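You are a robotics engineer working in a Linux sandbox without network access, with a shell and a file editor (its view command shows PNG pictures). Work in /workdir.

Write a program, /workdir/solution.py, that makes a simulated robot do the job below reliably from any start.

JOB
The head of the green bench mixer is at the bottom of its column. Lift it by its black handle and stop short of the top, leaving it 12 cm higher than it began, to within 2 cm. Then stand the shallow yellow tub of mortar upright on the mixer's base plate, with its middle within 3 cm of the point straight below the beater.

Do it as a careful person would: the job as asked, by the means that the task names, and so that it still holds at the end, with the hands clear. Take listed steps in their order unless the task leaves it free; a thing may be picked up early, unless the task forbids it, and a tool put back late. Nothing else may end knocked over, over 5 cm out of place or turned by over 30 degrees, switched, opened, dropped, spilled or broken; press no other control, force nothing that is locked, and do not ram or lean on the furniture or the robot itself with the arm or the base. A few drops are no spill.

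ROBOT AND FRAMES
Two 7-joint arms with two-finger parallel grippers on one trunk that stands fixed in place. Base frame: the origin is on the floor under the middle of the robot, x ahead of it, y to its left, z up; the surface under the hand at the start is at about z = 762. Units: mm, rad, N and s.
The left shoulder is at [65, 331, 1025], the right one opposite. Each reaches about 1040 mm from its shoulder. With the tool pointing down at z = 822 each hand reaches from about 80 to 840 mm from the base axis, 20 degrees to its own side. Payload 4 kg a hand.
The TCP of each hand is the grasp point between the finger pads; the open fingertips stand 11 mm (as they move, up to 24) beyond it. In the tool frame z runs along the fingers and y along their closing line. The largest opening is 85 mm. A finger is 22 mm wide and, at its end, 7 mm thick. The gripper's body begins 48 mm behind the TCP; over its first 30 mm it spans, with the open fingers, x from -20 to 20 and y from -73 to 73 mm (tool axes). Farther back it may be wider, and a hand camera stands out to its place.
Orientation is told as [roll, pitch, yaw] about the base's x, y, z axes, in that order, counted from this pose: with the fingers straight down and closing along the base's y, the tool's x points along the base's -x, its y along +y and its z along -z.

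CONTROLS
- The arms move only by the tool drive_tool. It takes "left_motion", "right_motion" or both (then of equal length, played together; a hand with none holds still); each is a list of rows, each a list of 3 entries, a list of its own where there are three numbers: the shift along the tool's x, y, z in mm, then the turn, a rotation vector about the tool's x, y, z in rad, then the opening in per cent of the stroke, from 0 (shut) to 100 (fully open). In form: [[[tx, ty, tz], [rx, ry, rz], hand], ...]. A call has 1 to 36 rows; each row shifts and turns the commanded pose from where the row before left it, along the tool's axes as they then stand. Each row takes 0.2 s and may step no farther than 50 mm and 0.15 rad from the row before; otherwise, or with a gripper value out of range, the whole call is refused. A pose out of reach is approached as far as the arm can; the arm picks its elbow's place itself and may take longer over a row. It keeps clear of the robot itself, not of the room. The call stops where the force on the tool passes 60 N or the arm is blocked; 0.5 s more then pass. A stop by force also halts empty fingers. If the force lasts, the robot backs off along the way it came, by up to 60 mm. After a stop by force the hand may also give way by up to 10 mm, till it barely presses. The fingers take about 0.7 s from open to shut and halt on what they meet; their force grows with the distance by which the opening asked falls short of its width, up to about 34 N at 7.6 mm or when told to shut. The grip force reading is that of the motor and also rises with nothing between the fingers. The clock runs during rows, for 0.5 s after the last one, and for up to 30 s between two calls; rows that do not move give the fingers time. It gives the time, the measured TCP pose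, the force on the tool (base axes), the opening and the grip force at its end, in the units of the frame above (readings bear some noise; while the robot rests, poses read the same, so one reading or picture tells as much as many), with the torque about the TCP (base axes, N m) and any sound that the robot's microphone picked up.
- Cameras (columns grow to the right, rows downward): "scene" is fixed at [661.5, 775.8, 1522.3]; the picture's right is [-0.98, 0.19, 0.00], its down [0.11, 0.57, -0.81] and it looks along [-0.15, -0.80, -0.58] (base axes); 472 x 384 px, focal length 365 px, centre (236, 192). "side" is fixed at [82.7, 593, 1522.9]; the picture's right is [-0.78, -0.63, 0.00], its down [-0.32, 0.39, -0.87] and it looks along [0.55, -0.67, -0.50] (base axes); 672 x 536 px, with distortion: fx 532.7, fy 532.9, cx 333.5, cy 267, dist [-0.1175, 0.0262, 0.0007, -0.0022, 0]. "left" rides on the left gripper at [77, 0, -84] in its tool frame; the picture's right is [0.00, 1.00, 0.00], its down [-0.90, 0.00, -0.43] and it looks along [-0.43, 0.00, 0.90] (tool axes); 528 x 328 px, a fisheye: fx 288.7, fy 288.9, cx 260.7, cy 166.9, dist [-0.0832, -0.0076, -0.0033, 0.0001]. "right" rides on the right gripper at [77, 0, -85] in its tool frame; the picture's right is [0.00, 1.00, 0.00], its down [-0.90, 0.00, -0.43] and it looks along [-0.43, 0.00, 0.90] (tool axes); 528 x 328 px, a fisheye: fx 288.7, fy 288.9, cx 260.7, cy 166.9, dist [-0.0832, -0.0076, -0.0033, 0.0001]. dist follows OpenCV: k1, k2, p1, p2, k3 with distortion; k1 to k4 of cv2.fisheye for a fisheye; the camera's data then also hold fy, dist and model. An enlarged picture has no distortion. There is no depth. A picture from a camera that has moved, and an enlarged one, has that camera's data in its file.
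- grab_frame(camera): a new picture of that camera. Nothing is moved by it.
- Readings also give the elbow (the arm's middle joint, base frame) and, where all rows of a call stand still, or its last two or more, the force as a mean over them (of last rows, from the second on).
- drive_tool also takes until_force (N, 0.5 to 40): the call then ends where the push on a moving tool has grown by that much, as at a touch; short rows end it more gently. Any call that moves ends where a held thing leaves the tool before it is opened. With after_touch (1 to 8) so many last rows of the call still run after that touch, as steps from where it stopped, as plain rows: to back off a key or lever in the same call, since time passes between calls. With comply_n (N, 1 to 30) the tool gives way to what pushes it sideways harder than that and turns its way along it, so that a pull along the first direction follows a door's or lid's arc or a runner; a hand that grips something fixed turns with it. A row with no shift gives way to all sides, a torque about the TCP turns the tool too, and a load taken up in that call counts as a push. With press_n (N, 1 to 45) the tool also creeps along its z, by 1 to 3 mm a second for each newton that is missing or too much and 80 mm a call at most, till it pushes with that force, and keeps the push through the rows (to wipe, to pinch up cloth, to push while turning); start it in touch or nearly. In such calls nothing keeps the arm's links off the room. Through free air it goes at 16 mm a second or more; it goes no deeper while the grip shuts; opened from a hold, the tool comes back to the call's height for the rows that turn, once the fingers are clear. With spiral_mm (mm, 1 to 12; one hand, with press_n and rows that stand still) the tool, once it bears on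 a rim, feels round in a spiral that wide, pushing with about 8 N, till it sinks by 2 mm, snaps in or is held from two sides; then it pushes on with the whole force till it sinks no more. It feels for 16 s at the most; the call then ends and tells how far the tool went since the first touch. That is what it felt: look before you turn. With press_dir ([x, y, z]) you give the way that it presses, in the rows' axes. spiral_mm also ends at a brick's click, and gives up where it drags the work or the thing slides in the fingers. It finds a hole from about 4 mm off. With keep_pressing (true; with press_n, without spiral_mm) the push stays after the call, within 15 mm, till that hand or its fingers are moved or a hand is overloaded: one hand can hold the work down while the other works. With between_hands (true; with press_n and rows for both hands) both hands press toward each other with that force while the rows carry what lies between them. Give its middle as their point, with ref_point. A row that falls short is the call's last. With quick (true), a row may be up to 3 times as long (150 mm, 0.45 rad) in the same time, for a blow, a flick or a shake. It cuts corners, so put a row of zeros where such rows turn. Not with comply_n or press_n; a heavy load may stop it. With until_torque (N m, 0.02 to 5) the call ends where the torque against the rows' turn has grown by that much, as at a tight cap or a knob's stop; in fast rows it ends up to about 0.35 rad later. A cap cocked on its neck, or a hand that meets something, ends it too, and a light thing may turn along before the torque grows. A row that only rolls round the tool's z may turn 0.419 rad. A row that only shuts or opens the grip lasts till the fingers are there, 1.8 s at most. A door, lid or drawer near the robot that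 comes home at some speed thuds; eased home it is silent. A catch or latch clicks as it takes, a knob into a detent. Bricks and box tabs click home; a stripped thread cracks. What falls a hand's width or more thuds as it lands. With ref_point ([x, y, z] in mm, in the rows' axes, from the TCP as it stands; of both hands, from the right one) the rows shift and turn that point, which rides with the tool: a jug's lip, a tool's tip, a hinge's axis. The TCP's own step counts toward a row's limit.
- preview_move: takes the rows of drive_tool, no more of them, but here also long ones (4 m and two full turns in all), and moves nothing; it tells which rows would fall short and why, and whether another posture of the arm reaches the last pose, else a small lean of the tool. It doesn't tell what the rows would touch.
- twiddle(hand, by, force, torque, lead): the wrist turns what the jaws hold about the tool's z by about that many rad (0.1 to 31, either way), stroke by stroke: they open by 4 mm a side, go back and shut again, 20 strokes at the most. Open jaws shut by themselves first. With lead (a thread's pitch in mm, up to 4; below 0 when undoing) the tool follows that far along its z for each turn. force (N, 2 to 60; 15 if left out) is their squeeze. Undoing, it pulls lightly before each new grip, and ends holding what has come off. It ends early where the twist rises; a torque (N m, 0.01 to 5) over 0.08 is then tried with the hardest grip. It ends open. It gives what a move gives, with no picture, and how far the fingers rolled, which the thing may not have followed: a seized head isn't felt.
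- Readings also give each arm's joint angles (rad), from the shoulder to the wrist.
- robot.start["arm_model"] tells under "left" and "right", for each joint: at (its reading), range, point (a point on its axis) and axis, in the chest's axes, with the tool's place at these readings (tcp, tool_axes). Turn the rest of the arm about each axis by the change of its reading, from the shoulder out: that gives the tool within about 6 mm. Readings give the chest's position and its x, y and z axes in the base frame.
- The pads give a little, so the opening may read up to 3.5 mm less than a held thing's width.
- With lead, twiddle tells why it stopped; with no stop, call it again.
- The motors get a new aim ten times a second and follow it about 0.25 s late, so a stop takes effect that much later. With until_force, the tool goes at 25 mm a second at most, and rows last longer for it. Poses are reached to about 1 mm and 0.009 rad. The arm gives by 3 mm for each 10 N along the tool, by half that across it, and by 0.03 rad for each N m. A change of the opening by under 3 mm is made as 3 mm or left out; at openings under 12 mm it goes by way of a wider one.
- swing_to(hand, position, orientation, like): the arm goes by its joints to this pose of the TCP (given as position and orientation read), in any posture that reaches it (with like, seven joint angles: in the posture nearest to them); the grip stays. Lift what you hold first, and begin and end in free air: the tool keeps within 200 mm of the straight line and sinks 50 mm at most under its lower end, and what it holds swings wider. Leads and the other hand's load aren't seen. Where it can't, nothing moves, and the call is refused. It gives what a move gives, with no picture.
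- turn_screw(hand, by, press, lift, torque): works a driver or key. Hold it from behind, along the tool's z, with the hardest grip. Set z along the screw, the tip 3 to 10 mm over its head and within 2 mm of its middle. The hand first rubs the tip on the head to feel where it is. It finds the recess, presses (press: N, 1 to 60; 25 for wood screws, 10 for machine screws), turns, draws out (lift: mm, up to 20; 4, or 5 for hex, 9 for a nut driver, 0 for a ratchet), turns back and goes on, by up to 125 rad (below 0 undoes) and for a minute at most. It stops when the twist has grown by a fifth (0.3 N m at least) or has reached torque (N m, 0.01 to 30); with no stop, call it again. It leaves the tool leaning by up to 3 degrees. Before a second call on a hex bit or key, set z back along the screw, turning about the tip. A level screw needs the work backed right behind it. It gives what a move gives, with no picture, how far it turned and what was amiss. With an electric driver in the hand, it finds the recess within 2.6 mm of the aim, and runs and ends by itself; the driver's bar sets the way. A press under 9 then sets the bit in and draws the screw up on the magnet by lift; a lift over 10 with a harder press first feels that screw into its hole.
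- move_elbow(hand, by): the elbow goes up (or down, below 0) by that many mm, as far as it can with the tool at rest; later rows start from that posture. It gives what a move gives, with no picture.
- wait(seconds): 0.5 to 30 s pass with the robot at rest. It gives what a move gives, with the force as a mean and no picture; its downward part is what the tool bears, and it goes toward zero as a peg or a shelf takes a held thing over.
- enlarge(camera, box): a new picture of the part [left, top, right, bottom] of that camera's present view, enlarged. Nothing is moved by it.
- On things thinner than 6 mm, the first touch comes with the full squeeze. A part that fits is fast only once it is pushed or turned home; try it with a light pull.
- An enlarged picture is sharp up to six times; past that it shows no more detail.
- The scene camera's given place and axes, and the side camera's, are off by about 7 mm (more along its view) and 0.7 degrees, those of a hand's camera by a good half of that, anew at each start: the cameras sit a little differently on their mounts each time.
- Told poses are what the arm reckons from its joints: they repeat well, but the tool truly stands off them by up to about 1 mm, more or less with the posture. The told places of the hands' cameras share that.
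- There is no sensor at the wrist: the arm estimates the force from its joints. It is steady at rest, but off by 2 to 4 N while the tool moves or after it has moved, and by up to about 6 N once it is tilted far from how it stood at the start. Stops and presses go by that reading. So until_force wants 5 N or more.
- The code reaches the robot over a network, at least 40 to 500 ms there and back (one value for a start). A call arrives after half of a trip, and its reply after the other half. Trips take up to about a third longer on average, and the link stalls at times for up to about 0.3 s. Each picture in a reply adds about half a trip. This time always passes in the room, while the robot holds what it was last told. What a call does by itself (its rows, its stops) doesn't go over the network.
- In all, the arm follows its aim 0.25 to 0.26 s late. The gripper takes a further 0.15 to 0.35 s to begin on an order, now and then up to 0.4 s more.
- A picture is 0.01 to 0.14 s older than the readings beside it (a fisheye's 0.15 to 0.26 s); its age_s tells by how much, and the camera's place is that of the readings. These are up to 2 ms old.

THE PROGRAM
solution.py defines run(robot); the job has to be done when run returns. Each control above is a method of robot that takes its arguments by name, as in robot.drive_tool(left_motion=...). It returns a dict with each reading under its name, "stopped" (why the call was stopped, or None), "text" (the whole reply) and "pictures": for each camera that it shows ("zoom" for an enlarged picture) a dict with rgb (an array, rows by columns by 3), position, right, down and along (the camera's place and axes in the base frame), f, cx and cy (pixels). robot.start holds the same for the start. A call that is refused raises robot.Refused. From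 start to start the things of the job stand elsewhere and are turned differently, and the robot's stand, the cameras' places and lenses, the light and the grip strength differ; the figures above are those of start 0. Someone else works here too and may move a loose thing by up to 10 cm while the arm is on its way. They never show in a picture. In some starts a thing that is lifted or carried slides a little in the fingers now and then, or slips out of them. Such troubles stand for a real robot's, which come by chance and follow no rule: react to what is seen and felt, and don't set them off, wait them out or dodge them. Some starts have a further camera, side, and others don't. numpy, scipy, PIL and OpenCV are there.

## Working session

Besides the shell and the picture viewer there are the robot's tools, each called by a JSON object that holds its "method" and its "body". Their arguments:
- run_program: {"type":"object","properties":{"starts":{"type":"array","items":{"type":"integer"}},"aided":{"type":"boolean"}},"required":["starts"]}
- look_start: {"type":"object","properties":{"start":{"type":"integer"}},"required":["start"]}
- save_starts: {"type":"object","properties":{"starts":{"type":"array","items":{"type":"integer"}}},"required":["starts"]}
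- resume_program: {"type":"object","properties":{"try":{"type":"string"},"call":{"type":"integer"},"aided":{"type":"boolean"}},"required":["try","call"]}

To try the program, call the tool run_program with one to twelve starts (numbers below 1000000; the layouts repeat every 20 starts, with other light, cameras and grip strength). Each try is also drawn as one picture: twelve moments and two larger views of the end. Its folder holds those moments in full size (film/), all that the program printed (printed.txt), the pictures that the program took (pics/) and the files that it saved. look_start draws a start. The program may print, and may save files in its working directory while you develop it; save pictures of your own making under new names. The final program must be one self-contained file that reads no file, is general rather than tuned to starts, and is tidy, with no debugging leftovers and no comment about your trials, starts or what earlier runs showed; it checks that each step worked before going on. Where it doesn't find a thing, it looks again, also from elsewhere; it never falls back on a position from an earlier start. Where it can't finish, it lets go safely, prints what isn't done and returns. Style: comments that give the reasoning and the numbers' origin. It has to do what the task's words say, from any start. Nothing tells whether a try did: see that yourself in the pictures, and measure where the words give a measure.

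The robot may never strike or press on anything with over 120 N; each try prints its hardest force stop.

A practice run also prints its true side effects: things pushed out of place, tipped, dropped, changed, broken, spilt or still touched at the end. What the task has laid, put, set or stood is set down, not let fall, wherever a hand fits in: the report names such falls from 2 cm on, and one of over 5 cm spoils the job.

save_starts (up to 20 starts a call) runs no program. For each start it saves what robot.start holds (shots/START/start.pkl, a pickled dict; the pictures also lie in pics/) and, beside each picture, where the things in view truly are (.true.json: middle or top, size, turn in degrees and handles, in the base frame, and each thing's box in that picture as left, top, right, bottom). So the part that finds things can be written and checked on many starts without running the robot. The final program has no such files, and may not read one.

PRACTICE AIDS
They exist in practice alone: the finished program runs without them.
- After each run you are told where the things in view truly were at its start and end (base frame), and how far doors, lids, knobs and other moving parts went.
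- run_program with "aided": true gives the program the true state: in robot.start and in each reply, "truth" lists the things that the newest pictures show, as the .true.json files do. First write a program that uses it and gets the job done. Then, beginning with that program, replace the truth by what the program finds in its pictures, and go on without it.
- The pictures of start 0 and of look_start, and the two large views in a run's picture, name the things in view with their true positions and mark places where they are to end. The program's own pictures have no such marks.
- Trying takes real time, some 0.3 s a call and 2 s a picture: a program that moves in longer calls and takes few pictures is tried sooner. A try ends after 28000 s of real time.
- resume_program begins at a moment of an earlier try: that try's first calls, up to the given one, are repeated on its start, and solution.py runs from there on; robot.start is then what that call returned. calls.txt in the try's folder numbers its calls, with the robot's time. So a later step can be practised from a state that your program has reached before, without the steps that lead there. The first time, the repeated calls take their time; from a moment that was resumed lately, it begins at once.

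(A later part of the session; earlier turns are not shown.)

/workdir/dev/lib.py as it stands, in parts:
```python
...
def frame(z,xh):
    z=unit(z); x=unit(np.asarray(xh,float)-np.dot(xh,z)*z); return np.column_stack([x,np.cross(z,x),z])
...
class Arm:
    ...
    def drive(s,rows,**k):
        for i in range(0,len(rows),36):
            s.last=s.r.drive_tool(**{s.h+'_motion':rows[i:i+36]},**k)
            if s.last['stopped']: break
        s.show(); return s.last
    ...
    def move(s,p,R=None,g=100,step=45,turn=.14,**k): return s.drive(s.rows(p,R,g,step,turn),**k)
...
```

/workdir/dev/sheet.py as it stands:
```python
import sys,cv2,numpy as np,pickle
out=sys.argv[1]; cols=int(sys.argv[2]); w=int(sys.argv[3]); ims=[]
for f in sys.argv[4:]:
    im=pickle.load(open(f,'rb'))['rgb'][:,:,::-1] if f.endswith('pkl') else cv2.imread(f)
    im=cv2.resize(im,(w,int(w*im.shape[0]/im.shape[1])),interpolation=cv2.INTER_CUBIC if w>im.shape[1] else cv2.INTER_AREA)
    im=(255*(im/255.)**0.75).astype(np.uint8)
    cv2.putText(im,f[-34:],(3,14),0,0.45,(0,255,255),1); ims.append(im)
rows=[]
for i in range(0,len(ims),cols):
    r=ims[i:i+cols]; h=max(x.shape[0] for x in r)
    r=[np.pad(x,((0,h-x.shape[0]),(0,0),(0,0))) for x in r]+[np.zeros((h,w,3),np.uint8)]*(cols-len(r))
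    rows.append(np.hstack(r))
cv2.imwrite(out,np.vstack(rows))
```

{"method": "run_program", "body": {"starts": [1,3,6,10,14,19], "aided": true}}

```text
start 1: the program ran to its end; ended at 70 s after 33 calls; force stops 0; side effects: none; picture: runs/004_start1/film.png
truly, at the start (base frame, mm): mixer head middle [895.0, 220.0, 1061.0], slid to 0.0 (shut 0.0, open 170.0); mortar tub middle [834.0, 24.0, 797.0], turned 26.0 degrees; mixer's base plate top [840.0, 220.0, 784.0], turned -90.0 degrees; measuring jug middle [430.0, -180.0, 834.0], turned -70.0 degrees
truly, at the end (base frame, mm): mixer head middle [895.0, 220.0, 1180.0], slid to 119.2 (shut 0.0, open 170.0); mortar tub middle [844.0, 224.0, 819.0], turned 27.0 degrees; mixer's base plate top [840.0, 220.0, 784.0], turned -90.0 degrees; beater middle [840.0, 220.0, 1040.0], turned to 0.0 degrees (shut 0.0, open 360.0); bench scale middle [470.0, 250.0, 771.0], turned -90.0 degrees; bench scale tare button middle [384.0, 195.0, 781.0], slid to -0.0 (shut 0.0, open 2.0); mixer switch middle [933.0, 141.0, 837.0], turned to -8.0 degrees (shut -8.0, open 8.0); mixing pail middle [450.0, 30.0, 822.0], turned -90.0 degrees
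truly, parts that move: mixer head slides from 0 (shut) to 170 (open) mm: 0 at the start, 0 to 119.2 on the way, 119.2 at the end; beater turns from 0 (shut) to 360 (open) degrees: 0 at the start, 0 to 0 on the way, 0 at the end; mixer switch turns from -8 (shut) to 8 (open) degrees: -8 at the start, -8 to -8 on the way, -8 at the end; bench scale tare button slides from 0 (shut) to 2 (open) mm: -0 at the start, -0 to -0 on the way, -0 at the end; dial turns from 0 (shut) to 355 (open) degrees: 0 at the start, 0 to 0 on the way, 0 at the end; fan heater heat dial turns from 0 (shut) to 120 (open) degrees: 0 at the start, 0 to 0 on the way, 0 at the end; sanding drawer slides from 0 (shut) to 330 (open) mm: 0 at the start, 0 to 0 on the way, 0 at the end
39, 0.703, -0.646] el [387.1, 153.9, 1223.1] None None
 t 45.4 p [811.3, 85.0, 825.4] o [0.236, 0.424, -2.695] F [0.3, -0.8, 2.6] T [-0.59, -0.28, -0.17] gap 7.4 37.0 q [0.499, 1.066, 0.347, 0.958, -0.25, 0.686, -0.639] el [387.0, 158.2, 1226.1] None None
 t 48.1 p [811.0, 86.6, 865.2] o [0.183, 0.426, -2.714] F [-0.3, 2.0, -5.6] T [0.13, -0.07, -0.23] gap 7.0 36.9 q [0.515, 1.044, 0.384, 0.866, -0.215, 0.834, -0.665] el [381.0, 155.1, 1234.0] None None
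t5 [('mixer head', [895.0, 220.0, 1180.0], None, 119.2, None), ('mortar tub', [835.0, 28.0, 833.0], 5, None, [791.0, 875.0])]
 t 52.7 p [736.7, 282.4, 868.2] o [0.209, 0.426, -2.705] F [-0.8, 0.7, -4.9] T [0.3, 0.04, -0.03] gap 7.0 37.0 q [0.209, 0.752, 0.23, 1.471, -0.309, 0.473, -0.227] el [343.9, 275.0, 1331.0] None None
t7 [('mixer head', [895.0, 220.0, 1180.0], None, 119.2, None), ('mortar tub', [761.0, 223.0, 837.0], 4, None, [797.0, 878.0])]
 t 55.5 p [818.1, 283.0, 868.2] o [0.213, 0.431, -2.702] F [-0.9, 2.8, -5.4] T [-0.09, -0.07, -0.28] gap 7.0 36.9 q [0.182, 0.923, 0.253, 1.11, -0.302, 0.661, -0.272] el [392.1, 274.9, 1277.9] None None
t8 [('mixer head', [895.0, 220.0, 1180.0], None, 119.2, None), ('mortar tub', [843.0, 224.0, 835.0], 6, None, [790.0, 880.0])]
 t 58.8 p [817.6, 283.6, 851.4] o [0.241, 0.424, -2.691] F [-0.4, 2.9, 2.4] T [-0.6, 0.09, -0.17] gap 7.0 36.7 q [0.154, 0.937, 0.216, 1.136, -0.325, 0.613, -0.243] el [396.9, 283.9, 1273.0] None None
 t 61.5 p [817.5, 283.6, 850.0] o [0.244, 0.414, -2.688] F [0.7, 0.7, 1.1] T [-0.15, 0.1, -0.03] gap 29.6 0.0 q [0.147, 0.941, 0.211, 1.127, -0.326, 0.625, -0.243] el [398.0, 286.1, 1271.0] None None
 t 64.0 p [790.1, 281.5, 898.5] o [0.181, 0.442, -2.719] F [-1.6, 1.0, 1.1] T [-0.08, -0.19, -0.23] gap 29.6 0.0 q [0.223, 0.829, 0.283, 1.21, -0.267, 0.661, -0.288] el [365.1, 265.9, 1307.8] None None
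t11 [('mixer head', [895.0, 220.0, 1180.0], None, 119.2, None), ('mortar tub', [844.0, 224.0, 819.0], 0, None, [784.0, 853.0])]
 t 66.4 p [669.1, 281.3, 928.6] o [0.208, 0.426, -2.709] F [0.3, 0.2, 0.2] T [0.1, 0.03, 0.07] gap 85.0 0.0 q [0.264, 0.539, 0.264, 1.662, -0.255, 0.494, -0.26] el [270.9, 279.0, 1385.1] None None
 t 69.5 p [637.4, 264.1, 1031.8] o [-0.051, 1.508, 2.885] F [-0.1, 3.9, -2.6] T [0.03, -0.3, -0.78] gap 85.0 0.1 q [-0.101, 0.639, -0.14, 2.421, 0.192, -1.408, 0.068] el [308.9, 361.0, 1363.0] None None
t12 [('mixer head', [895.0, 220.0, 1180.0], None, 119.2, None), ('mortar tub', [844.0, 224.0, 819.0], 0, None, [784.0, 853.0])]

start 3: the program ran to its end; ended at 67 s after 33 calls; force stops 0; side effects: none; picture: runs/004_start3/film.png
truly, at the start (base frame, mm): mixer head middle [795.0, 220.0, 1061.0], slid to 0.0 (shut 0.0, open 170.0); mortar tub middle [651.0, 36.0, 797.0], turned 94.0 degrees; mixer's base plate top [740.0, 220.0, 784.0], turned -90.0 degrees; measuring jug middle [330.0, -180.0, 834.0], turned -70.0 degrees
truly, at the end (base frame, mm): mixer head middle [795.0, 220.0, 1182.0], slid to 120.6 (shut 0.0, open 170.0); mortar tub middle [744.0, 222.0, 819.0], turned 98.0 degrees; mixer's base plate top [740.0, 220.0, 784.0], turned -90.0 degrees; beater middle [740.0, 220.0, 1042.0], turned to 0.0 degrees (shut 0.0, open 360.0); bench scale middle [370.0, 250.0, 771.0], turned -90.0 degrees; mixer switch middle [833.0, 141.0, 837.0], turned to -8.0 degrees (shut -8.0, open 8.0); bench scale tare button middle [284.0, 195.0, 781.0], slid to -0.0 (shut 0.0, open 2.0); mixing pail middle [350.0, 30.0, 822.0], turned -90.0 degrees
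truly, parts that move: mixer head slides from 0 (shut) to 170 (open) mm: 0 at the start, 0 to 120.6 on the way, 120.6 at the end; beater turns from 0 (shut) to 360 (open) degrees: 0 at the start, 0 to 0 on the way, 0 at the end; mixer switch turns from -8 (shut) to 8 (open) degrees: -8 at the start, -8 to -8 on the way, -8 at the end; bench scale tare button slides from 0 (shut) to 2 (open) mm: -0 at the start, -0 to -0 on the way, -0 at the end; dial turns from 0 (shut) to 355 (open) degrees: 0 at the start, 0 to 0 on the way, 0 at the end; fan heater heat dial turns from 0 (shut) to 120 (open) degrees: 0 at the start, 0 to 0 on the way, 0 at the end
 0.525, -1.805] el [347.0, 269.1, 1325.9] None None
 t 43.5 p [627.9, 99.0, 823.7] o [0.218, 0.422, -2.705] F [0.3, -1.2, 1.3] T [-0.3, 0.11, -0.02] gap 5.5 29.4 q [0.223, 0.773, -0.405, 1.703, 1.127, 0.51, -1.81] el [346.1, 270.9, 1327.1] None None
 t 46.2 p [628.5, 98.7, 868.6] o [0.201, 0.435, -2.705] F [0.6, 1.4, -4.2] T [0.16, 0.17, -0.16] gap 5.2 29.0 q [0.183, 0.717, -0.492, 1.66, 1.033, 0.628, -1.698] el [330.9, 286.1, 1344.0] None None
t5 [('mixer head', [795.0, 220.0, 1182.0], None, 120.6, None), ('mortar tub', [653.0, 38.0, 836.0], 4, None, [796.0, 877.0])]
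 t 50.0 p [636.7, 282.1, 867.2] o [0.211, 0.429, -2.702] F [-0.6, 1.2, -1.9] T [0.24, 0.09, -0.05] gap 4.8 28.9 q [-0.271, 0.651, -0.548, 1.826, 1.002, 0.421, -1.365] el [302.1, 403.1, 1360.9] None None
t7 [('mixer head', [795.0, 220.0, 1182.0], None, 120.6, None), ('mortar tub', [663.0, 222.0, 833.0], 4, None, [792.0, 874.0])]
 t 52.8 p [716.8, 282.1, 867.8] o [0.215, 0.429, -2.702] F [0.2, 2.0, -2.4] T [0.03, 0.38, -0.17] gap 4.8 28.9 q [-0.281, 0.812, -0.628, 1.536, 0.932, 0.576, -1.189] el [349.0, 420.2, 1317.1] None None
t8 [('mixer head', [795.0, 220.0, 1182.0], None, 120.6, None), ('mortar tub', [743.0, 221.0, 834.0], 4, None, [793.0, 874.0])]
 t 55.6 p [717.6, 284.8, 849.9] o [0.235, 0.417, -2.693] F [-1.4, 3.3, 4.9] T [-0.56, 0.04, -0.06] gap 5.2 28.6 q [-0.29, 0.84, -0.613, 1.546, 0.939, 0.527, -1.192] el [356.0, 425.1, 1309.0] None None
 t 58.3 p [717.5, 284.4, 850.3] o [0.251, 0.414, -2.683] F [-2.1, 1.2, 2.9] T [-0.22, -0.05, -0.08] gap 30.0 0.0 q [-0.298, 0.84, -0.616, 1.552, 0.932, 0.517, -1.192] el [355.1, 427.8, 1308.9] None None
 t 59.9 p [691.2, 282.4, 900.2] o [0.169, 0.435, -2.721] F [-0.2, 2.3, 1.6] T [-0.24, 0.02, -0.19] gap 30.0 0.1 q [-0.278, 0.719, -0.637, 1.581, 0.881, 0.635, -1.166] el [322.1, 411.8, 1344.0] None None
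t11 [('mixer head', [795.0, 220.0, 1182.0], None, 120.6, None), ('mortar tub', [744.0, 222.0, 819.0], 0, None, [784.0, 853.0])]
 t 62.3 p [570.2, 282.7, 929.0] o [0.208, 0.431, -2.705] F [-0.1, 0.9, 2.1] T [-0.13, 0.02, 0.03] gap 84.8 0.1 q [-0.412, 0.445, -0.707, 1.965, 0.841, 0.478, -1.26] el [219.9, 407.0, 1406.0] None None
 t 66.3 p [550.1, 270.5, 994.1] o [0.327, 1.102, -2.883] F [-0.4, 3.0, 2.3] T [-0.05, 0.16, -0.31] gap 84.8 0.1 q [-0.55, 0.449, -0.888, 2.529, 2.756, 0.918, -2.817] el [207.9, 430.0, 1406.0] None None
t12 [('mixer head', [795.0, 220.0, 1182.0], None, 120.6, None), ('mortar tub', [744.0, 222.0, 819.0], 0, None, [784.0, 853.0])]

start 6: the program ran to its end; ended at 57 s after 32 calls; force stops 0; side effects: none; picture: runs/004_start6/film.png
truly, at the start (base frame, mm): mixer head middle [895.0, 271.0, 1061.0], slid to 0.0 (shut 0.0, open 170.0); mortar tub middle [625.0, 122.0, 797.0], turned 4.0 degrees; mixer's base plate top [840.0, 270.0, 784.0], turned -90.0 degrees; measuring jug middle [430.0, -130.0, 834.0], turned -70.0 degrees; patched panel middle [460.0, -397.0, 769.0], turned -90.0 degrees
truly, at the end (base frame, mm): mixer head middle [895.0, 271.0, 1180.0], slid to 118.8 (shut 0.0, open 170.0); mortar tub middle [842.0, 271.0, 819.0], turned 5.0 degrees; mixer's base plate top [840.0, 270.0, 784.0], turned -90.0 degrees; beater middle [840.0, 270.0, 1040.0], turned to 0.0 degrees (shut 0.0, open 360.0); bench scale middle [470.0, 300.0, 771.0], turned -90.0 degrees; bench scale tare button middle [384.0, 245.0, 781.0], slid to -0.0 (shut 0.0, open 2.0); measuring jug middle [430.0, -130.0, 834.0], turned -70.0 degrees; mixing pail middle [450.0, 80.0, 822.0], turned -90.0 degrees; mixer switch middle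 [933.0, 191.0, 837.0], turned to -8.0 degrees (shut -8.0, open 8.0); patched panel middle [460.0, -397.0, 769.0], turned -90.0 degrees
truly, parts that move: mixer head slides from 0 (shut) to 170 (open) mm: 0 at the start, 0 to 118.8 on the way, 118.8 at the end; beater turns from 0 (shut) to 360 (open) degrees: 0 at the start, 0 to 0 on the way, 0 at the end; bench scale tare button slides from 0 (shut) to 2 (open) mm: -0 at the start, -0 to -0 on the way, -0 at the end; mixer switch turns from -8 (shut) to 8 (open) degrees: -8 at the start, -8 to -8 on the way, -8 at the end; dial turns from 0 (shut) to 355 (open) degrees: 0 at the start, 0 to 0 on the way, 0 at the end; sanding drawer slides from 0 (shut) to 330 (open) mm: 0 at the start, 0 to 0 on the way, 0 at the end
, 1.932, -0.504, 0.14, -0.248] el [282.1, 196.9, 1357.0] None None
 t 37.3 p [601.8, 184.0, 824.1] o [0.225, 0.428, -2.703] F [-3.9, -0.9, 0.5] T [-0.35, -0.5, -0.18] gap 8.3 25.5 q [0.538, 0.651, 0.305, 1.936, -0.506, 0.126, -0.236] el [282.9, 203.8, 1358.9] None None
 t 39.8 p [602.2, 185.1, 867.4] o [0.192, 0.424, -2.712] F [-0.9, -0.4, -5.0] T [0.48, 0.07, -0.12] gap 7.5 24.8 q [0.675, 0.59, 0.489, 1.885, -0.447, 0.3, -0.307] el [248.1, 186.9, 1373.0] None None
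t5 [('mixer head', [895.0, 271.0, 1180.0], None, 118.8, None), ('mortar tub', [626.0, 125.0, 835.0], 5, None, [793.0, 877.0])]
 t 43.6 p [736.4, 332.9, 867.1] o [0.211, 0.428, -2.7] F [-1.5, 0.3, -3.7] T [0.43, 0.14, -0.08] gap 8.1 24.7 q [0.173, 0.757, 0.326, 1.489, -0.534, 0.494, 0.038] el [347.1, 285.9, 1329.2] None None
t7 [('mixer head', [895.0, 271.0, 1180.0], None, 118.8, None), ('mortar tub', [761.0, 273.0, 837.0], 4, None, [796.0, 877.0])]
 t 45.7 p [816.6, 333.5, 867.5] o [0.217, 0.429, -2.698] F [-2.2, 0.6, -5.5] T [0.26, -0.19, -0.04] gap 8.1 24.6 q [0.152, 0.927, 0.368, 1.131, -0.51, 0.684, -0.063] el [395.0, 285.1, 1276.0] None None
t8 [('mixer head', [895.0, 271.0, 1180.0], None, 118.8, None), ('mortar tub', [841.0, 272.0, 838.0], 4, None, [798.0, 877.0])]
 t 48.2 p [818.3, 332.4, 849.5] o [0.236, 0.422, -2.689] F [-2.1, 0.4, 3.1] T [-0.05, 0.03, 0.0] gap 8.1 24.3 q [0.133, 0.949, 0.34, 1.138, -0.529, 0.651, -0.044] el [401.1, 290.1, 1268.1] None None
 t 50.7 p [818.1, 331.9, 849.1] o [0.241, 0.421, -2.688] F [-0.4, -0.6, 2.0] T [0.11, 0.17, 0.0] gap 29.6 0.1 q [0.127, 0.949, 0.333, 1.14, -0.532, 0.649, -0.038] el [401.1, 291.9, 1268.1] None None
 t 52.1 p [790.8, 331.0, 899.9] o [0.185, 0.435, -2.721] F [-0.8, 1.4, 1.4] T [-0.2, 0.15, -0.13] gap 29.6 0.0 q [0.19, 0.836, 0.394, 1.21, -0.464, 0.7, -0.075] el [368.9, 275.9, 1304.9] None None
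t11 [('mixer head', [895.0, 271.0, 1180.0], None, 118.8, None), ('mortar tub', [842.0, 271.0, 819.0], 0, None, [784.0, 853.0])]
 t 54.2 p [670.8, 331.2, 930.6] o [0.208, 0.427, -2.703] F [0.3, 1.1, 1.2] T [0.0, -0.03, 0.04] gap 85.3 0.1 q [0.227, 0.543, 0.365, 1.665, -0.45, 0.525, -0.007] el [275.0, 286.0, 1383.9] None None
 t 57.0 p [637.7, 313.0, 1032.1] o [-0.035, 1.503, 2.897] F [-1.1, -0.2, 1.1] T [0.09, 0.13, 0.15] gap 85.3 0.1 q [-0.648, 0.75, -0.653, 2.393, 0.3, -1.26, 0.379] el [282.9, 506.9, 1335.0] None None
t12 [('mixer head', [895.0, 271.0, 1180.0], None, 118.8, None), ('mortar tub', [842.0, 271.0, 819.0], 0, None, [784.0, 853.0])]

start 10: the program ran to its end; ended at 55 s after 32 calls; force stops 0; side effects: none; picture: runs/004_start10/film.png
truly, at the start (base frame, mm): mixer head middle [795.0, 271.0, 1061.0], slid to 0.0 (shut 0.0, open 170.0); mortar tub middle [617.0, 66.0, 797.0], turned -165.0 degrees; mixer's base plate top [740.0, 270.0, 784.0], turned -90.0 degrees; patched panel middle [360.0, -397.0, 769.0], turned -90.0 degrees; measuring jug middle [330.0, -130.0, 834.0], turned -70.0 degrees; brick middle [625.0, -345.0, 794.0], turned 0.0 degrees; fan heater heat dial middle [770.0, -215.0, 996.0], turned to 0.0 degrees (shut 0.0, open 120.0); skimmed sample panel middle [545.0, -150.0, 769.0], turned -90.0 degrees
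truly, at the end (base frame, mm): mixer head middle [795.0, 271.0, 1181.0], slid to 119.7 (shut 0.0, open 170.0); mortar tub middle [741.0, 270.0, 819.0], turned -163.0 degrees; mixer's base plate top [740.0, 270.0, 784.0], turned -90.0 degrees; beater middle [740.0, 270.0, 1041.0], turned to 0.0 degrees (shut 0.0, open 360.0); bench scale middle [370.0, 300.0, 771.0], turned -90.0 degrees; mixer switch middle [833.0, 191.0, 837.0], turned to -8.0 degrees (shut -8.0, open 8.0); mixing pail middle [350.0, 80.0, 822.0], turned -90.0 degrees; patched panel middle [360.0, -397.0, 769.0], turned -90.0 degrees; measuring jug middle [330.0, -130.0, 834.0], turned -70.0 degrees; brick middle [625.0, -345.0, 794.0], turned 0.0 degrees; fan heater heat dial middle [770.0, -215.0, 996.0], turned to 0.0 degrees (shut 0.0, open 120.0); skimmed sample panel middle [545.0, -150.0, 769.0], turned -90.0 degrees
truly, parts that move: mixer head slides from 0 (shut) to 170 (open) mm: 0 at the start, 0 to 119.7 on the way, 119.7 at the end; fan heater heat dial turns from 0 (shut) to 120 (open) degrees: 0 at the start, 0 to 0 on the way, 0 at the end; beater turns from 0 (shut) to 360 (open) degrees: 0 at the start, 0 to 0 on the way, 0 at the end; mixer switch turns from -8 (shut) to 8 (open) degrees: -8 at the start, -8 to -8 on the way, -8 at the end; bench scale tare button slides from 0 (shut) to 2 (open) mm: -0 at the start, -0 to -0 on the way, -0 at the end; dial turns from 0 (shut) to 355 (open) degrees: 0 at the start, 0 to 0 on the way, 0 at the end
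6.1, 137.1, 1344.0] None None
 t 35.0 p [594.1, 127.6, 823.9] o [0.225, 0.428, -2.702] F [-3.9, 0.5, -0.6] T [-0.24, -0.43, -0.25] gap 6.5 42.4 q [-2.445, -0.696, -2.707, 1.869, -0.623, 0.195, -0.222] el [258.2, 142.0, 1345.9] None None
 t 37.3 p [594.3, 129.6, 867.5] o [0.197, 0.432, -2.709] F [-3.3, 0.9, -6.1] T [0.4, -0.3, 0.09] gap 6.1 41.4 q [-2.335, -0.646, -2.553, 1.815, -0.513, 0.354, -0.337] el [225.0, 133.9, 1359.0] None None
t5 [('mixer head', [795.0, 271.0, 1181.0], None, 119.7, None), ('mortar tub', [618.0, 69.0, 835.0], 5, None, [795.0, 876.0])]
 t 40.9 p [636.9, 331.9, 867.3] o [0.208, 0.428, -2.7] F [-4.8, 1.8, -6.2] T [0.19, -0.42, 0.13] gap 6.1 42.0 q [-2.73, -0.675, -2.419, 1.831, -1.127, 0.532, 0.632] el [297.0, 207.8, 1351.0] None None
t7 [('mixer head', [795.0, 271.0, 1181.0], None, 119.7, None), ('mortar tub', [661.0, 271.0, 836.0], 4, None, [796.0, 876.0])]
 t 43.5 p [718.2, 332.0, 868.8] o [0.215, 0.428, -2.707] F [-2.2, 0.4, -6.0] T [0.41, -0.04, 0.13] gap 6.1 42.5 q [-2.766, -0.827, -2.372, 1.534, -1.063, 0.688, 0.457] el [345.0, 199.9, 1306.0] None None
t8 [('mixer head', [795.0, 271.0, 1181.0], None, 119.7, None), ('mortar tub', [742.0, 271.0, 838.0], 4, None, [798.0, 878.0])]
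 t 45.9 p [716.2, 333.0, 847.1] o [0.236, 0.424, -2.691] F [-4.5, 2.9, -0.4] T [-0.36, -0.54, 0.11] gap 6.5 42.0 q [-2.798, -0.846, -2.421, 1.566, -1.129, 0.642, 0.525] el [354.2, 207.1, 1299.8] None None
 t 49.1 p [715.1, 333.2, 846.4] o [0.213, 0.424, -2.699] F [-1.8, 0.3, -0.7] T [0.13, -0.15, 0.19] gap 29.9 0.0 q [-2.779, -0.853, -2.402, 1.56, -1.108, 0.646, 0.497] el [352.9, 201.1, 1298.0] None None
 t 50.4 p [689.5, 333.7, 899.0] o [0.217, 0.427, -2.705] F [-1.7, 1.0, -0.4] T [0.0, -0.1, 0.02] gap 29.9 0.1 q [-2.719, -0.745, -2.316, 1.611, -1.033, 0.71, 0.464] el [317.0, 197.2, 1331.0] None None
t11 [('mixer head', [795.0, 271.0, 1181.0], None, 119.7, None), ('mortar tub', [741.0, 270.0, 819.0], 0, None, [784.0, 853.0])]
 t 52.2 p [569.2, 333.5, 928.1] o [0.204, 0.429, -2.701] F [-0.8, 0.1, -2.1] T [0.22, -0.03, -0.04] gap 85.3 0.1 q [-2.564, -0.471, -2.243, 1.974, -0.951, 0.565, 0.532] el [214.9, 209.8, 1397.0] None None
 t 55.2 p [549.3, 321.4, 992.9] o [0.311, 1.094, -2.892] F [-2.2, 3.0, -0.8] T [0.03, -0.02, -0.19] gap 85.3 0.1 q [-2.442, -0.513, -1.963, 2.531, -2.395, 1.077, 2.302] el [211.9, 183.1, 1389.1] None None
t12 [('mixer head', [795.0, 271.0, 1181.0], None, 119.7, None), ('mortar tub', [741.0, 270.0, 819.0], 0, None, [784.0, 853.0])]

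start 14: the program ran to its end; ended at 54 s after 32 calls; force stops 0; side effects: none; picture: runs/004_start14/film.png
truly, at the start (base frame, mm): mixer head middle [795.0, 221.0, 1061.0], slid to 0.0 (shut 0.0, open 170.0); mortar tub middle [575.0, 13.0, 797.0], turned -177.0 degrees; mixer's base plate top [740.0, 220.0, 784.0], turned -90.0 degrees; measuring jug middle [330.0, -180.0, 834.0], turned -70.0 degrees; patched panel middle [360.0, -447.0, 769.0], turned -90.0 degrees; skimmed sample panel middle [545.0, -200.0, 769.0], turned -90.0 degrees; brick middle [625.0, -395.0, 794.0], turned 0.0 degrees; fan heater heat dial middle [770.0, -265.0, 996.0], turned to 0.0 degrees (shut 0.0, open 120.0)
truly, at the end (base frame, mm): mixer head middle [795.0, 221.0, 1182.0], slid to 120.6 (shut 0.0, open 170.0); mortar tub middle [742.0, 222.0, 819.0], turned -177.0 degrees; mixer's base plate top [740.0, 220.0, 784.0], turned -90.0 degrees; beater middle [740.0, 220.0, 1042.0], turned to 0.0 degrees (shut 0.0, open 360.0); bench scale middle [370.0, 250.0, 771.0], turned -90.0 degrees; measuring jug middle [330.0, -180.0, 834.0], turned -70.0 degrees; mixer switch middle [833.0, 141.0, 837.0], turned to -8.0 degrees (shut -8.0, open 8.0); bench scale tare button middle [284.0, 195.0, 781.0], slid to -0.0 (shut 0.0, open 2.0); mixing pail middle [350.0, 30.0, 822.0], turned -90.0 degrees; patched panel middle [360.0, -447.0, 769.0], turned -90.0 degrees; skimmed sample panel middle [545.0, -200.0, 769.0], turned -90.0 degrees; brick middle [625.0, -395.0, 794.0], turned 0.0 degrees; fan heater heat dial middle [770.0, -265.0, 996.0], turned to 0.0 degrees (shut 0.0, open 120.0)
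truly, parts that move: mixer head slides from 0 (shut) to 170 (open) mm: 0 at the start, 0 to 120.6 on the way, 120.6 at the end; fan heater heat dial turns from 0 (shut) to 120 (open) degrees: 0 at the start, 0 to 0 on the way, 0 at the end; beater turns from 0 (shut) to 360 (open) degrees: 0 at the start, 0 to 0 on the way, 0 at the end; mixer switch turns from -8 (shut) to 8 (open) degrees: -8 at the start, -8 to -8 on the way, -8 at the end; bench scale tare button slides from 0 (shut) to 2 (open) mm: -0 at the start, -0 to -0 on the way, -0 at the end; dial turns from 0 (shut) to 355 (open) degrees: 0 at the start, 0 to 0 on the way, 0 at the end; sanding drawer slides from 0 (shut) to 330 (open) mm: 0 at the start, 0 to 0 on the way, 0 at the end
, 0.585, -2.168] el [326.2, 258.1, 1342.9] None None
 t 34.1 p [552.0, 74.3, 823.9] o [0.229, 0.426, -2.705] F [-0.8, -3.4, 1.9] T [-0.31, -0.03, 0.08] gap 8.0 30.4 q [0.278, 0.714, -0.49, 1.897, 1.367, 0.555, -2.182] el [324.0, 261.1, 1344.9] None None
 t 36.5 p [551.6, 76.2, 867.6] o [0.194, 0.429, -2.704] F [0.7, -1.1, -4.5] T [0.41, 0.25, 0.15] gap 7.6 30.9 q [0.237, 0.651, -0.576, 1.836, 1.162, 0.674, -1.974] el [306.9, 277.2, 1362.0] None None
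t5 [('mixer head', [795.0, 221.0, 1182.0], None, 120.6, None), ('mortar tub', [576.0, 16.0, 837.0], 5, None, [795.0, 878.0])]
 t 40.2 p [638.3, 281.0, 867.8] o [0.209, 0.433, -2.709] F [-0.6, -0.9, -4.1] T [0.44, 0.1, 0.12] gap 7.6 31.1 q [-0.328, 0.681, -0.646, 1.82, 1.103, 0.473, -1.435] el [305.9, 420.9, 1353.9] None None
t7 [('mixer head', [795.0, 221.0, 1182.0], None, 120.6, None), ('mortar tub', [662.0, 221.0, 837.0], 4, None, [797.0, 878.0])]
 t 42.3 p [716.8, 282.9, 867.9] o [0.214, 0.428, -2.707] F [-1.2, 0.1, -4.9] T [0.37, -0.07, 0.02] gap 7.6 30.8 q [-0.328, 0.841, -0.717, 1.531, 1.012, 0.623, -1.227] el [351.9, 437.0, 1309.0] None None
t8 [('mixer head', [795.0, 221.0, 1182.0], None, 120.6, None), ('mortar tub', [740.0, 222.0, 838.0], 4, None, [798.0, 879.0])]
 t 44.8 p [717.7, 282.8, 848.7] o [0.236, 0.422, -2.691] F [-3.2, -0.4, 2.9] T [-0.24, -0.41, 0.13] gap 7.6 30.9 q [-0.323, 0.864, -0.684, 1.55, 1.04, 0.562, -1.267] el [359.1, 436.9, 1300.9] None None
 t 47.2 p [717.0, 282.5, 848.3] o [0.239, 0.423, -2.69] F [-0.1, -0.8, 1.2] T [0.11, 0.18, 0.07] gap 30.4 0.0 q [-0.323, 0.862, -0.682, 1.555, 1.04, 0.557, -1.271] el [357.7, 437.1, 1302.0] None None
 t 48.6 p [690.4, 282.0, 898.8] o [0.185, 0.426, -2.712] F [-0.4, -2.5, 1.3] T [0.29, -0.05, 0.36] gap 30.4 0.0 q [-0.337, 0.75, -0.731, 1.583, 0.956, 0.667, -1.215] el [326.0, 430.0, 1335.0] None None
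t11 [('mixer head', [795.0, 221.0, 1182.0], None, 120.6, None), ('mortar tub', [742.0, 222.0, 819.0], 0, None, [784.0, 853.0])]
 t 50.0 p [570.6, 281.8, 928.5] o [0.204, 0.43, -2.704] F [-0.8, -0.1, 0.4] T [0.02, -0.02, 0.11] gap 85.3 0.1 q [-0.464, 0.476, -0.798, 1.958, 0.92, 0.524, -1.332] el [226.1, 421.1, 1401.1] None None
 t 53.4 p [549.9, 270.8, 994.0] o [0.323, 1.105, -2.883] F [-1.1, -2.2, 1.6] T [0.26, 0.13, 0.32] gap 85.3 0.0 q [-0.648, 0.538, -1.065, 2.529, 2.653, 0.988, -2.67] el [223.1, 464.1, 1389.0] None None
t12 [('mixer head', [795.0, 221.0, 1182.0], None, 120.6, None), ('mortar tub', [742.0, 222.0, 819.0], 0, None, [784.0, 853.0])]

start 19: the program ran to its end; ended at 59 s after 32 calls; force stops 0; side effects: none; picture: runs/004_start19/film.png
truly, at the start (base frame, mm): mixer head middle [845.0, 271.0, 1061.0], slid to 0.0 (shut 0.0, open 170.0); mortar tub middle [582.0, 116.0, 797.0], turned -177.0 degrees; mixer's base plate top [790.0, 270.0, 784.0], turned -90.0 degrees; measuring jug middle [380.0, -130.0, 834.0], turned -70.0 degrees; patched panel middle [410.0, -397.0, 769.0], turned -90.0 degrees
truly, at the end (base frame, mm): mixer head middle [845.0, 271.0, 1171.0], slid to 110.1 (shut 0.0, open 170.0); mortar tub middle [792.0, 272.0, 819.0], turned -176.0 degrees; mixer's base plate top [790.0, 270.0, 784.0], turned -90.0 degrees; beater middle [790.0, 270.0, 1031.0], turned to 0.0 degrees (shut 0.0, open 360.0); bench scale middle [420.0, 300.0, 771.0], turned -90.0 degrees; bench scale tare button middle [334.0, 245.0, 781.0], slid to -0.0 (shut 0.0, open 2.0); measuring jug middle [380.0, -130.0, 834.0], turned -70.0 degrees; patched panel middle [410.0, -397.0, 769.0], turned -90.0 degrees; mixer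 switch middle [883.0, 191.0, 837.0], turned to -8.0 degrees (shut -8.0, open 8.0); mixing pail middle [400.0, 80.0, 822.0], turned -90.0 degrees
truly, parts that move: mixer head slides from 0 (shut) to 170 (open) mm: 0 at the start, 0 to 110.1 on the way, 110.1 at the end; beater turns from 0 (shut) to 360 (open) degrees: 0 at the start, 0 to 0 on the way, 0 at the end; mixer switch turns from -8 (shut) to 8 (open) degrees: -8 at the start, -8 to -8 on the way, -8 at the end; bench scale tare button slides from 0 (shut) to 2 (open) mm: -0 at the start, -0 to -0 on the way, -0 at the end; dial turns from 0 (shut) to 355 (open) degrees: 0 at the start, 0 to 0 on the way, 0 at the end; sanding drawer slides from 0 (shut) to 330 (open) mm: 0 at the start, 0 to 0 on the way, 0 at the end
, 0.066, -1.29] el [266.0, 211.0, 1372.1] None None
 t 38.6 p [560.1, 177.7, 824.5] o [0.236, 0.431, -2.691] F [-1.2, -0.9, 2.5] T [-0.89, -0.51, -0.1] gap 7.9 41.7 q [0.539, 0.592, 0.227, 2.065, 0.515, 0.033, -1.288] el [264.8, 213.1, 1373.1] None None
 t 41.0 p [559.8, 179.0, 866.9] o [0.192, 0.423, -2.707] F [-0.7, 0.2, -5.3] T [0.02, 0.1, -0.09] gap 7.7 42.2 q [0.468, 0.497, 0.108, 1.995, 0.485, 0.246, -1.225] el [242.1, 244.0, 1394.0] None None
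t5 [('mixer head', [845.0, 271.0, 1171.0], None, 110.1, None), ('mortar tub', [583.0, 119.0, 835.0], 5, None, [793.0, 877.0])]
 t 44.7 p [688.0, 331.2, 868.5] o [0.208, 0.428, -2.704] F [-0.4, 0.3, -4.5] T [-0.06, 0.27, -0.03] gap 7.7 41.5 q [-0.185, 0.679, -0.267, 1.655, 0.403, 0.377, -0.719] el [317.0, 384.0, 1352.9] None None
t7 [('mixer head', [845.0, 271.0, 1171.0], None, 110.1, None), ('mortar tub', [712.0, 271.0, 836.0], 5, None, [795.0, 877.0])]
 t 46.9 p [767.1, 332.7, 867.7] o [0.208, 0.428, -2.706] F [-0.1, 0.4, -4.6] T [-0.09, 0.29, 0.1] gap 7.7 41.7 q [-0.171, 0.833, -0.293, 1.337, 0.377, 0.543, -0.649] el [364.0, 388.1, 1309.9] None None
t8 [('mixer head', [845.0, 271.0, 1171.0], None, 110.1, None), ('mortar tub', [792.0, 272.0, 835.0], 5, None, [794.0, 876.0])]
 t 49.3 p [767.4, 333.6, 851.5] o [0.241, 0.422, -2.698] F [-2.1, 2.8, 3.0] T [-0.85, 0.06, -0.01] gap 7.7 41.6 q [-0.201, 0.857, -0.314, 1.36, 0.367, 0.49, -0.627] el [369.0, 398.8, 1301.9] None None
 t 51.9 p [767.2, 333.2, 851.4] o [0.241, 0.414, -2.699] F [0.3, 0.0, -0.5] T [-0.22, -0.05, -0.08] gap 30.0 0.0 q [-0.206, 0.86, -0.323, 1.351, 0.361, 0.503, -0.62] el [370.0, 399.8, 1300.9] None None
 t 53.4 p [738.7, 332.4, 898.6] o [0.186, 0.44, -2.71] F [0.9, 0.1, 1.2] T [-0.2, 0.3, -0.12] gap 30.0 0.0 q [-0.161, 0.73, -0.276, 1.431, 0.368, 0.546, -0.663] el [334.9, 379.9, 1339.9] None None
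t11 [('mixer head', [845.0, 271.0, 1171.0], None, 110.1, None), ('mortar tub', [792.0, 272.0, 819.0], 0, None, [784.0, 853.0])]
 t 55.3 p [619.5, 331.3, 928.9] o [0.204, 0.427, -2.705] F [1.1, -0.2, -1.3] T [-0.17, 0.2, -0.06] gap 85.2 0.0 q [-0.236, 0.459, -0.309, 1.822, 0.318, 0.422, -0.661] el [237.9, 378.9, 1403.0] None None
 t 59.1 p [589.5, 316.4, 1023.4] o [0.29, 1.412, -3.03] F [0.1, 0.8, 2.2] T [-0.16, 0.57, 0.19] gap 85.2 0.0 q [-0.798, 0.757, -0.871, 2.531, 0.152, -1.237, 0.497] el [253.8, 540.1, 1334.1] None None
t12 [('mixer head', [845.0, 271.0, 1171.0], None, 110.1, None), ('mortar tub', [792.0, 272.0, 819.0], 0, None, [784.0, 853.0])]
```

```bash
cd /workdir/runs; head -14 004_start19/printed.txt | cut -c1-215; for s in 1 3 6 10 14; do grep swing 004_start$s/printed.txt | sed 's/ F .* q/ q/'; done; python3 ../dev/sheet.py ../tmp/a.png 4 480 004_start{1,6,19}/{s0,h0,t0,t12}.pkl
```

```text
swing t 5.9 p [403.2, 210.3, 1251.7] o [-0.002, -0.389, -0.023] F [-0.6, 0.5, -0.7] T [-0.26, 0.07, 0.14] gap 85.2 0.2 q [-0.546, -0.145, -0.796, 1.353, -0.014, 1.511, 2.899] el [-0.0, 302.0, 1440.0] None None
s0 [('mixer head', [845.0, 271.0, 1061.0], None, 0.0, None), ('mortar tub', [582.0, 116.0, 797.0], 0, None, [762.0, 831.0])]
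 t 7.8 p [587.0, 269.2, 1210.7] o [-0.003, -0.117, -0.004] F [-1.1, 0.5, 0.2] T [-0.42, 0.1, -0.07] gap 85.2 0.0 q [-0.143, 0.595, -0.799, 0.623, 0.503, 1.92, 2.817] el [288.9, 369.9, 1376.0] None None
s1 [('mixer head', [845.0, 271.0, 1061.0], None, 0.0, None), ('mortar tub', [582.0, 116.0, 797.0], 0, None, [762.0, 831.0])]
 t 13.5 p [621.1, 271.0, 1086.5] o [-0.974, -0.005, 1.573] F [-2.6, -1.2, -1.3] T [-0.22, -0.32, 0.42] gap 51.1 0.0 q [0.977, 0.161, 0.904, 2.077, 0.281, -0.003, 1.145] el [107.0, 275.0, 1438.9] None None
h0 [('mixer head', [845.0, 271.0, 1061.0], None, 0.0, None), ('mortar tub', [582.0, 116.0, 797.0], 0, None, [762.0, 831.0])]
 t 18.1 p [695.1, 270.3, 1034.4] o [-0.972, 0.002, 1.572] F [-0.9, -0.2, 0.5] T [-0.44, 0.25, 0.24] gap 47.3 0.2 q [0.511, 0.38, 0.475, 1.95, 0.332, -0.127, 1.059] el [202.0, 257.1, 1414.1] None None
 t 19.9 p [695.7, 270.5, 1035.6] o [-0.974, 0.005, 1.574] F [0.9, 1.8, 3.1] T [-0.91, 0.22, -0.28] gap 15.6 41.7 q [0.508, 0.38, 0.471, 1.948, 0.332, -0.126, 1.058] el [201.9, 257.9, 1414.9] None None
 t 23.6 p [695.5, 270.3, 1145.7] o [-0.953, 0.002, 1.574] F [3.6, -2.2, -10.5] T [-0.46, -0.02, 0.1] gap 15.6 41.9 q [0.281, 0.22, 0.161, 1.71, 0.302, 0.279, 1.176] el [151.0, 309.0, 1435.0] None None
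 t 25.6 p [695.5, 270.3, 1145.8] o [-0.955, 0.003, 1.574] F [-0.6, -1.4, -0.7] T [-0.01, 0.05, 0.21] gap 47.3 0.2 q [0.281, 0.222, 0.162, 1.71, 0.302, 0.278, 1.175] el [151.0, 309.0, 1435.0] None None
 t 27.2 p [620.5, 270.3, 1204.5] o [-0.986, -0.007, 1.564] F [-0.6, -0.5, 0.1] T [-0.28, 0.14, 0.33] gap 51.1 0.1 q [0.367, -0.002, 0.178, 1.798, 0.412, 0.398, 1.091] el [63.2, 335.1, 1446.0] None None
h3 [('mixer head', [845.0, 271.0, 1171.0], None, 110.1, None), ('mortar tub', [582.0, 116.0, 797.0], 0, None, [762.0, 831.0])]
 t 31.3 p [445.4, 183.0, 1045.2] o [0.209, 0.43, -2.702] F [-1.2, 0.2, -1.0] T [-0.13, -0.03, 0.13] gap 37.9 0.0 q [0.506, -0.014, -0.017, 1.993, 0.318, 0.763, -1.105] el [58.0, 337.9, 1446.0] None None
t0 [('mixer head', [845.0, 271.0, 1171.0], None, 110.1, None), ('mortar tub', [582.0, 116.0, 797.0], 0, None, [762.0, 831.0])]
swing t 8.4 p [403.5, 210.5, 1252.5] o [0.002, -0.392, -0.028] q [-0.555, -0.148, -0.801, 1.353, -0.016, 1.51, 2.906] el [0.1, 300.9, 1440.0] None None
swing t 8.9 p [403.3, 210.4, 1252.3] o [0.004, -0.391, -0.026] q [-0.567, -0.147, -0.815, 1.351, -0.014, 1.511, 2.902] el [0.1, 301.0, 1440.0] None None
swing t 4.6 p [403.1, 210.5, 1252.4] o [-0.002, -0.393, -0.025] q [-0.553, -0.15, -0.796, 1.356, -0.021, 1.508, 2.906] el [-1.0, 300.9, 1439.8] None None
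swing t 4.7 p [403.6, 210.1, 1252.1] o [0.002, -0.395, -0.028] q [-0.562, -0.15, -0.806, 1.354, -0.017, 1.506, 2.906] el [-1.2, 300.0, 1440.0] None None
swing t 4.5 p [402.8, 210.1, 1252.0] o [-0.003, -0.396, -0.026] q [-0.525, -0.15, -0.773, 1.36, -0.017, 1.503, 2.904] el [-2.1, 302.0, 1440.0] None None
```

View /workdir/tmp/a.png

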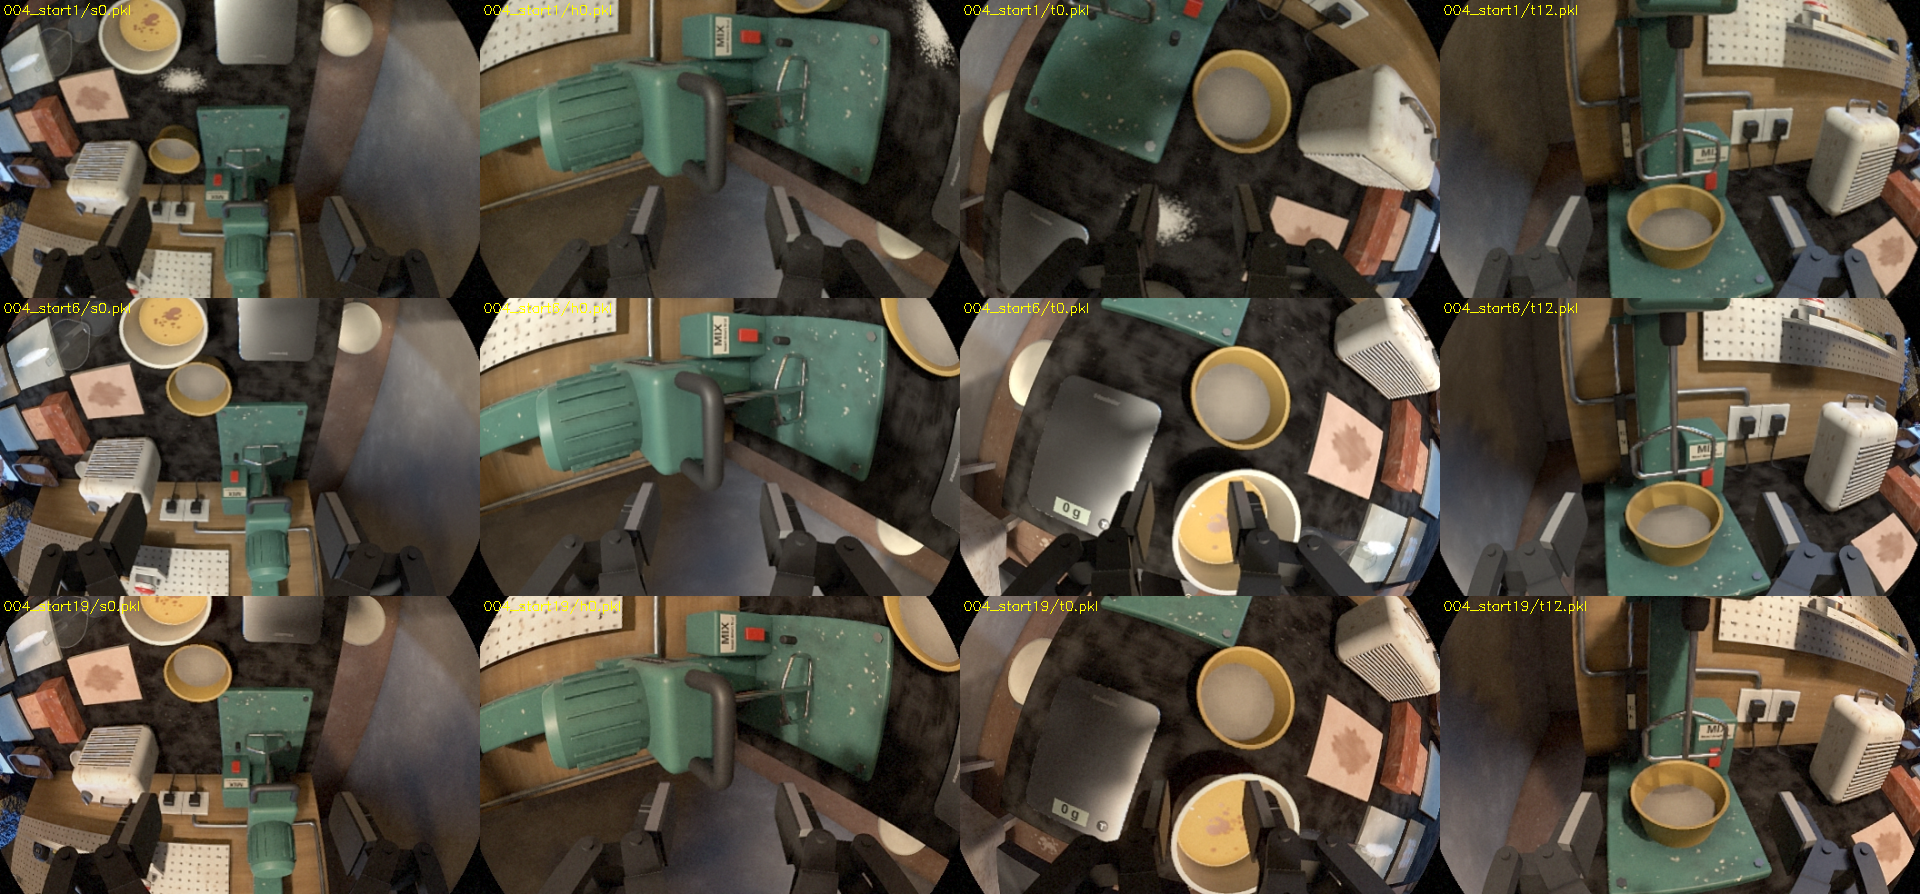

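```bash
cd /workdir; head -12 runs/004_start19/calls.txt; cat > dev/e4.py <<'E'
def run(robot):
    a=Arm(robot); z=np.array([np.cos(.6),0,-np.sin(.6)]); R=frame(z,[0,-1,0]); p0=a.p
    def ex(r): print([l for l in r['text'].split('\n') if not l.startswith(('left_','right_','chest','clock'))], [k for k in r if not k.startswith(('left_','right_','chest','clock'))])
    ex(a.move(p0+[0,0,120],R,0,step=8))
    ex(a.drive([[[0,0,0],[0,0,0],0]]*2))
    ex(a.move(p0+[0,0,120],R,0,step=8))
    r=robot.preview_move(left_motion=[[[0,0,900],[0,0,0],0]]); print(r)
    r=robot.preview_move(left_motion=[[[0,0,9],[0,0,0],0]]); print(r)
    print(list(robot.grab_frame(camera='left')))
E
cat dev/lib.py dev/e4.py > solution.py
```

```text
1 5.9 s swing_to
2 6.1 s grab_frame
3 7.8 s drive_tool
4 7.9 s grab_frame
5 13.5 s drive_tool
6 13.8 s grab_frame
7 18.1 s drive_tool
8 19.9 s drive_tool
9 23.6 s drive_tool
10 25.6 s drive_tool
11 27.2 s drive_tool
12 27.3 s grab_frame
```

{"method": "resume_program", "body": {"try": "004_start19", "call": 8}}

```text
start 19: the program ran to its end; ended at 26 s after 6 calls; force stops 0; side effects: mixer head is still touched; picture: runs/005_start19/film.png
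truly, at the start (base frame, mm): mixer head middle [845.0, 271.0, 1061.0], slid to 0.0 (shut 0.0, open 170.0); mortar tub middle [582.0, 116.0, 797.0], turned -177.0 degrees; mixer's base plate top [790.0, 270.0, 784.0], turned -90.0 degrees; measuring jug middle [380.0, -130.0, 834.0], turned -70.0 degrees; patched panel middle [410.0, -397.0, 769.0], turned -90.0 degrees
truly, at the end (base frame, mm): mixer head middle [845.0, 271.0, 1189.0], slid to 127.5 (shut 0.0, open 170.0); mortar tub middle [582.0, 116.0, 797.0], turned -177.0 degrees; mixer's base plate top [790.0, 270.0, 784.0], turned -90.0 degrees; beater middle [790.0, 270.0, 1049.0], turned to 0.0 degrees (shut 0.0, open 360.0); measuring jug middle [380.0, -130.0, 834.0], turned -70.0 degrees; patched panel middle [410.0, -397.0, 769.0], turned -90.0 degrees; mixer switch middle [883.0, 191.0, 837.0], turned to -8.0 degrees (shut -8.0, open 8.0); setting timer middle [943.0, -60.0, 1157.0], turned -90.0 degrees; dial middle [943.0, -60.0, 1188.0], turned to 0.0 degrees (shut 0.0, open 355.0); spanner middle [974.0, 89.0, 1454.0], turned 168.0 degrees
truly, parts that move: mixer head slides from 0 (shut) to 170 (open) mm: 0 at the start, 0 to 127.5 on the way, 127.5 at the end; beater turns from 0 (shut) to 360 (open) degrees: 0 at the start, 0 to 0 on the way, 0 at the end; mixer switch turns from -8 (shut) to 8 (open) degrees: -8 at the start, -8 to -8 on the way, -8 at the end; bench scale tare button slides from 0 (shut) to 2 (open) mm: -0 at the start, -0 to -0 on the way, -0 at the end; dial turns from 0 (shut) to 355 (open) degrees: 0 at the start, 0 to 0 on the way, 0 at the end
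 t 23.6 p [695.7, 270.5, 1145.6] o [-0.953, 0.0, 1.576] F [4.5, -2.5, -9.8] T [-0.18, 0.13, 0.81] gap 15.6 41.9 q [0.295, 0.22, 0.175, 1.71, 0.307, 0.279, 1.168] el [150.9, 307.9, 1435.0] None None
["left joints allow a turn about the tool's z of: [2.443, -5.585]"] ['stopped', 'text', "left joints allow a turn about the tool's z of", 'pictures']
 t 24.6 p [695.6, 270.5, 1145.9] o [-0.956, 0.0, 1.576] F [4.7, -2.3, -10.5] T [-0.49, -0.05, 0.12] gap 15.6 42.0 q [0.297, 0.22, 0.176, 1.714, 0.311, 0.274, 1.164] el [149.8, 308.1, 1435.0] None None
["left joints allow a turn about the tool's z of: [2.443, -5.585]"] ['stopped', 'text', "left joints allow a turn about the tool's z of", 'pictures']
 t 25.6 p [695.3, 270.4, 1162.0] o [-0.967, 0.002, 1.576] F [0.7, -1.2, -8.0] T [-0.34, 0.66, 0.48] gap 15.6 41.4 q [0.291, 0.206, 0.168, 1.688, 0.304, 0.305, 1.176] el [145.0, 309.9, 1436.9] None None
["left joints allow a turn about the tool's z of: [2.443, -5.585]"] ['stopped', 'text', "left joints allow a turn about the tool's z of", 'pictures']
{'stopped': None, 'text': 'left hand would fall short: row 1 (row 1: joint 4 at its end (1 is at the shoulder); short by 478.0 mm and 0.0 rad; no clear posture reaches the last pose from here)', 'left hand would fall short': 'row 1 (row 1: joint 4 at its end (1 is at the shoulder); short by 478.0 mm and 0.0 rad; no clear posture reaches the last pose from here)', 'pictures': {}}
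{'stopped': None, 'text': 'every row is in reach', 'every row is in reach': '', 'pictures': {}}
['stopped', 'text', 'taken', 'pictures']
```

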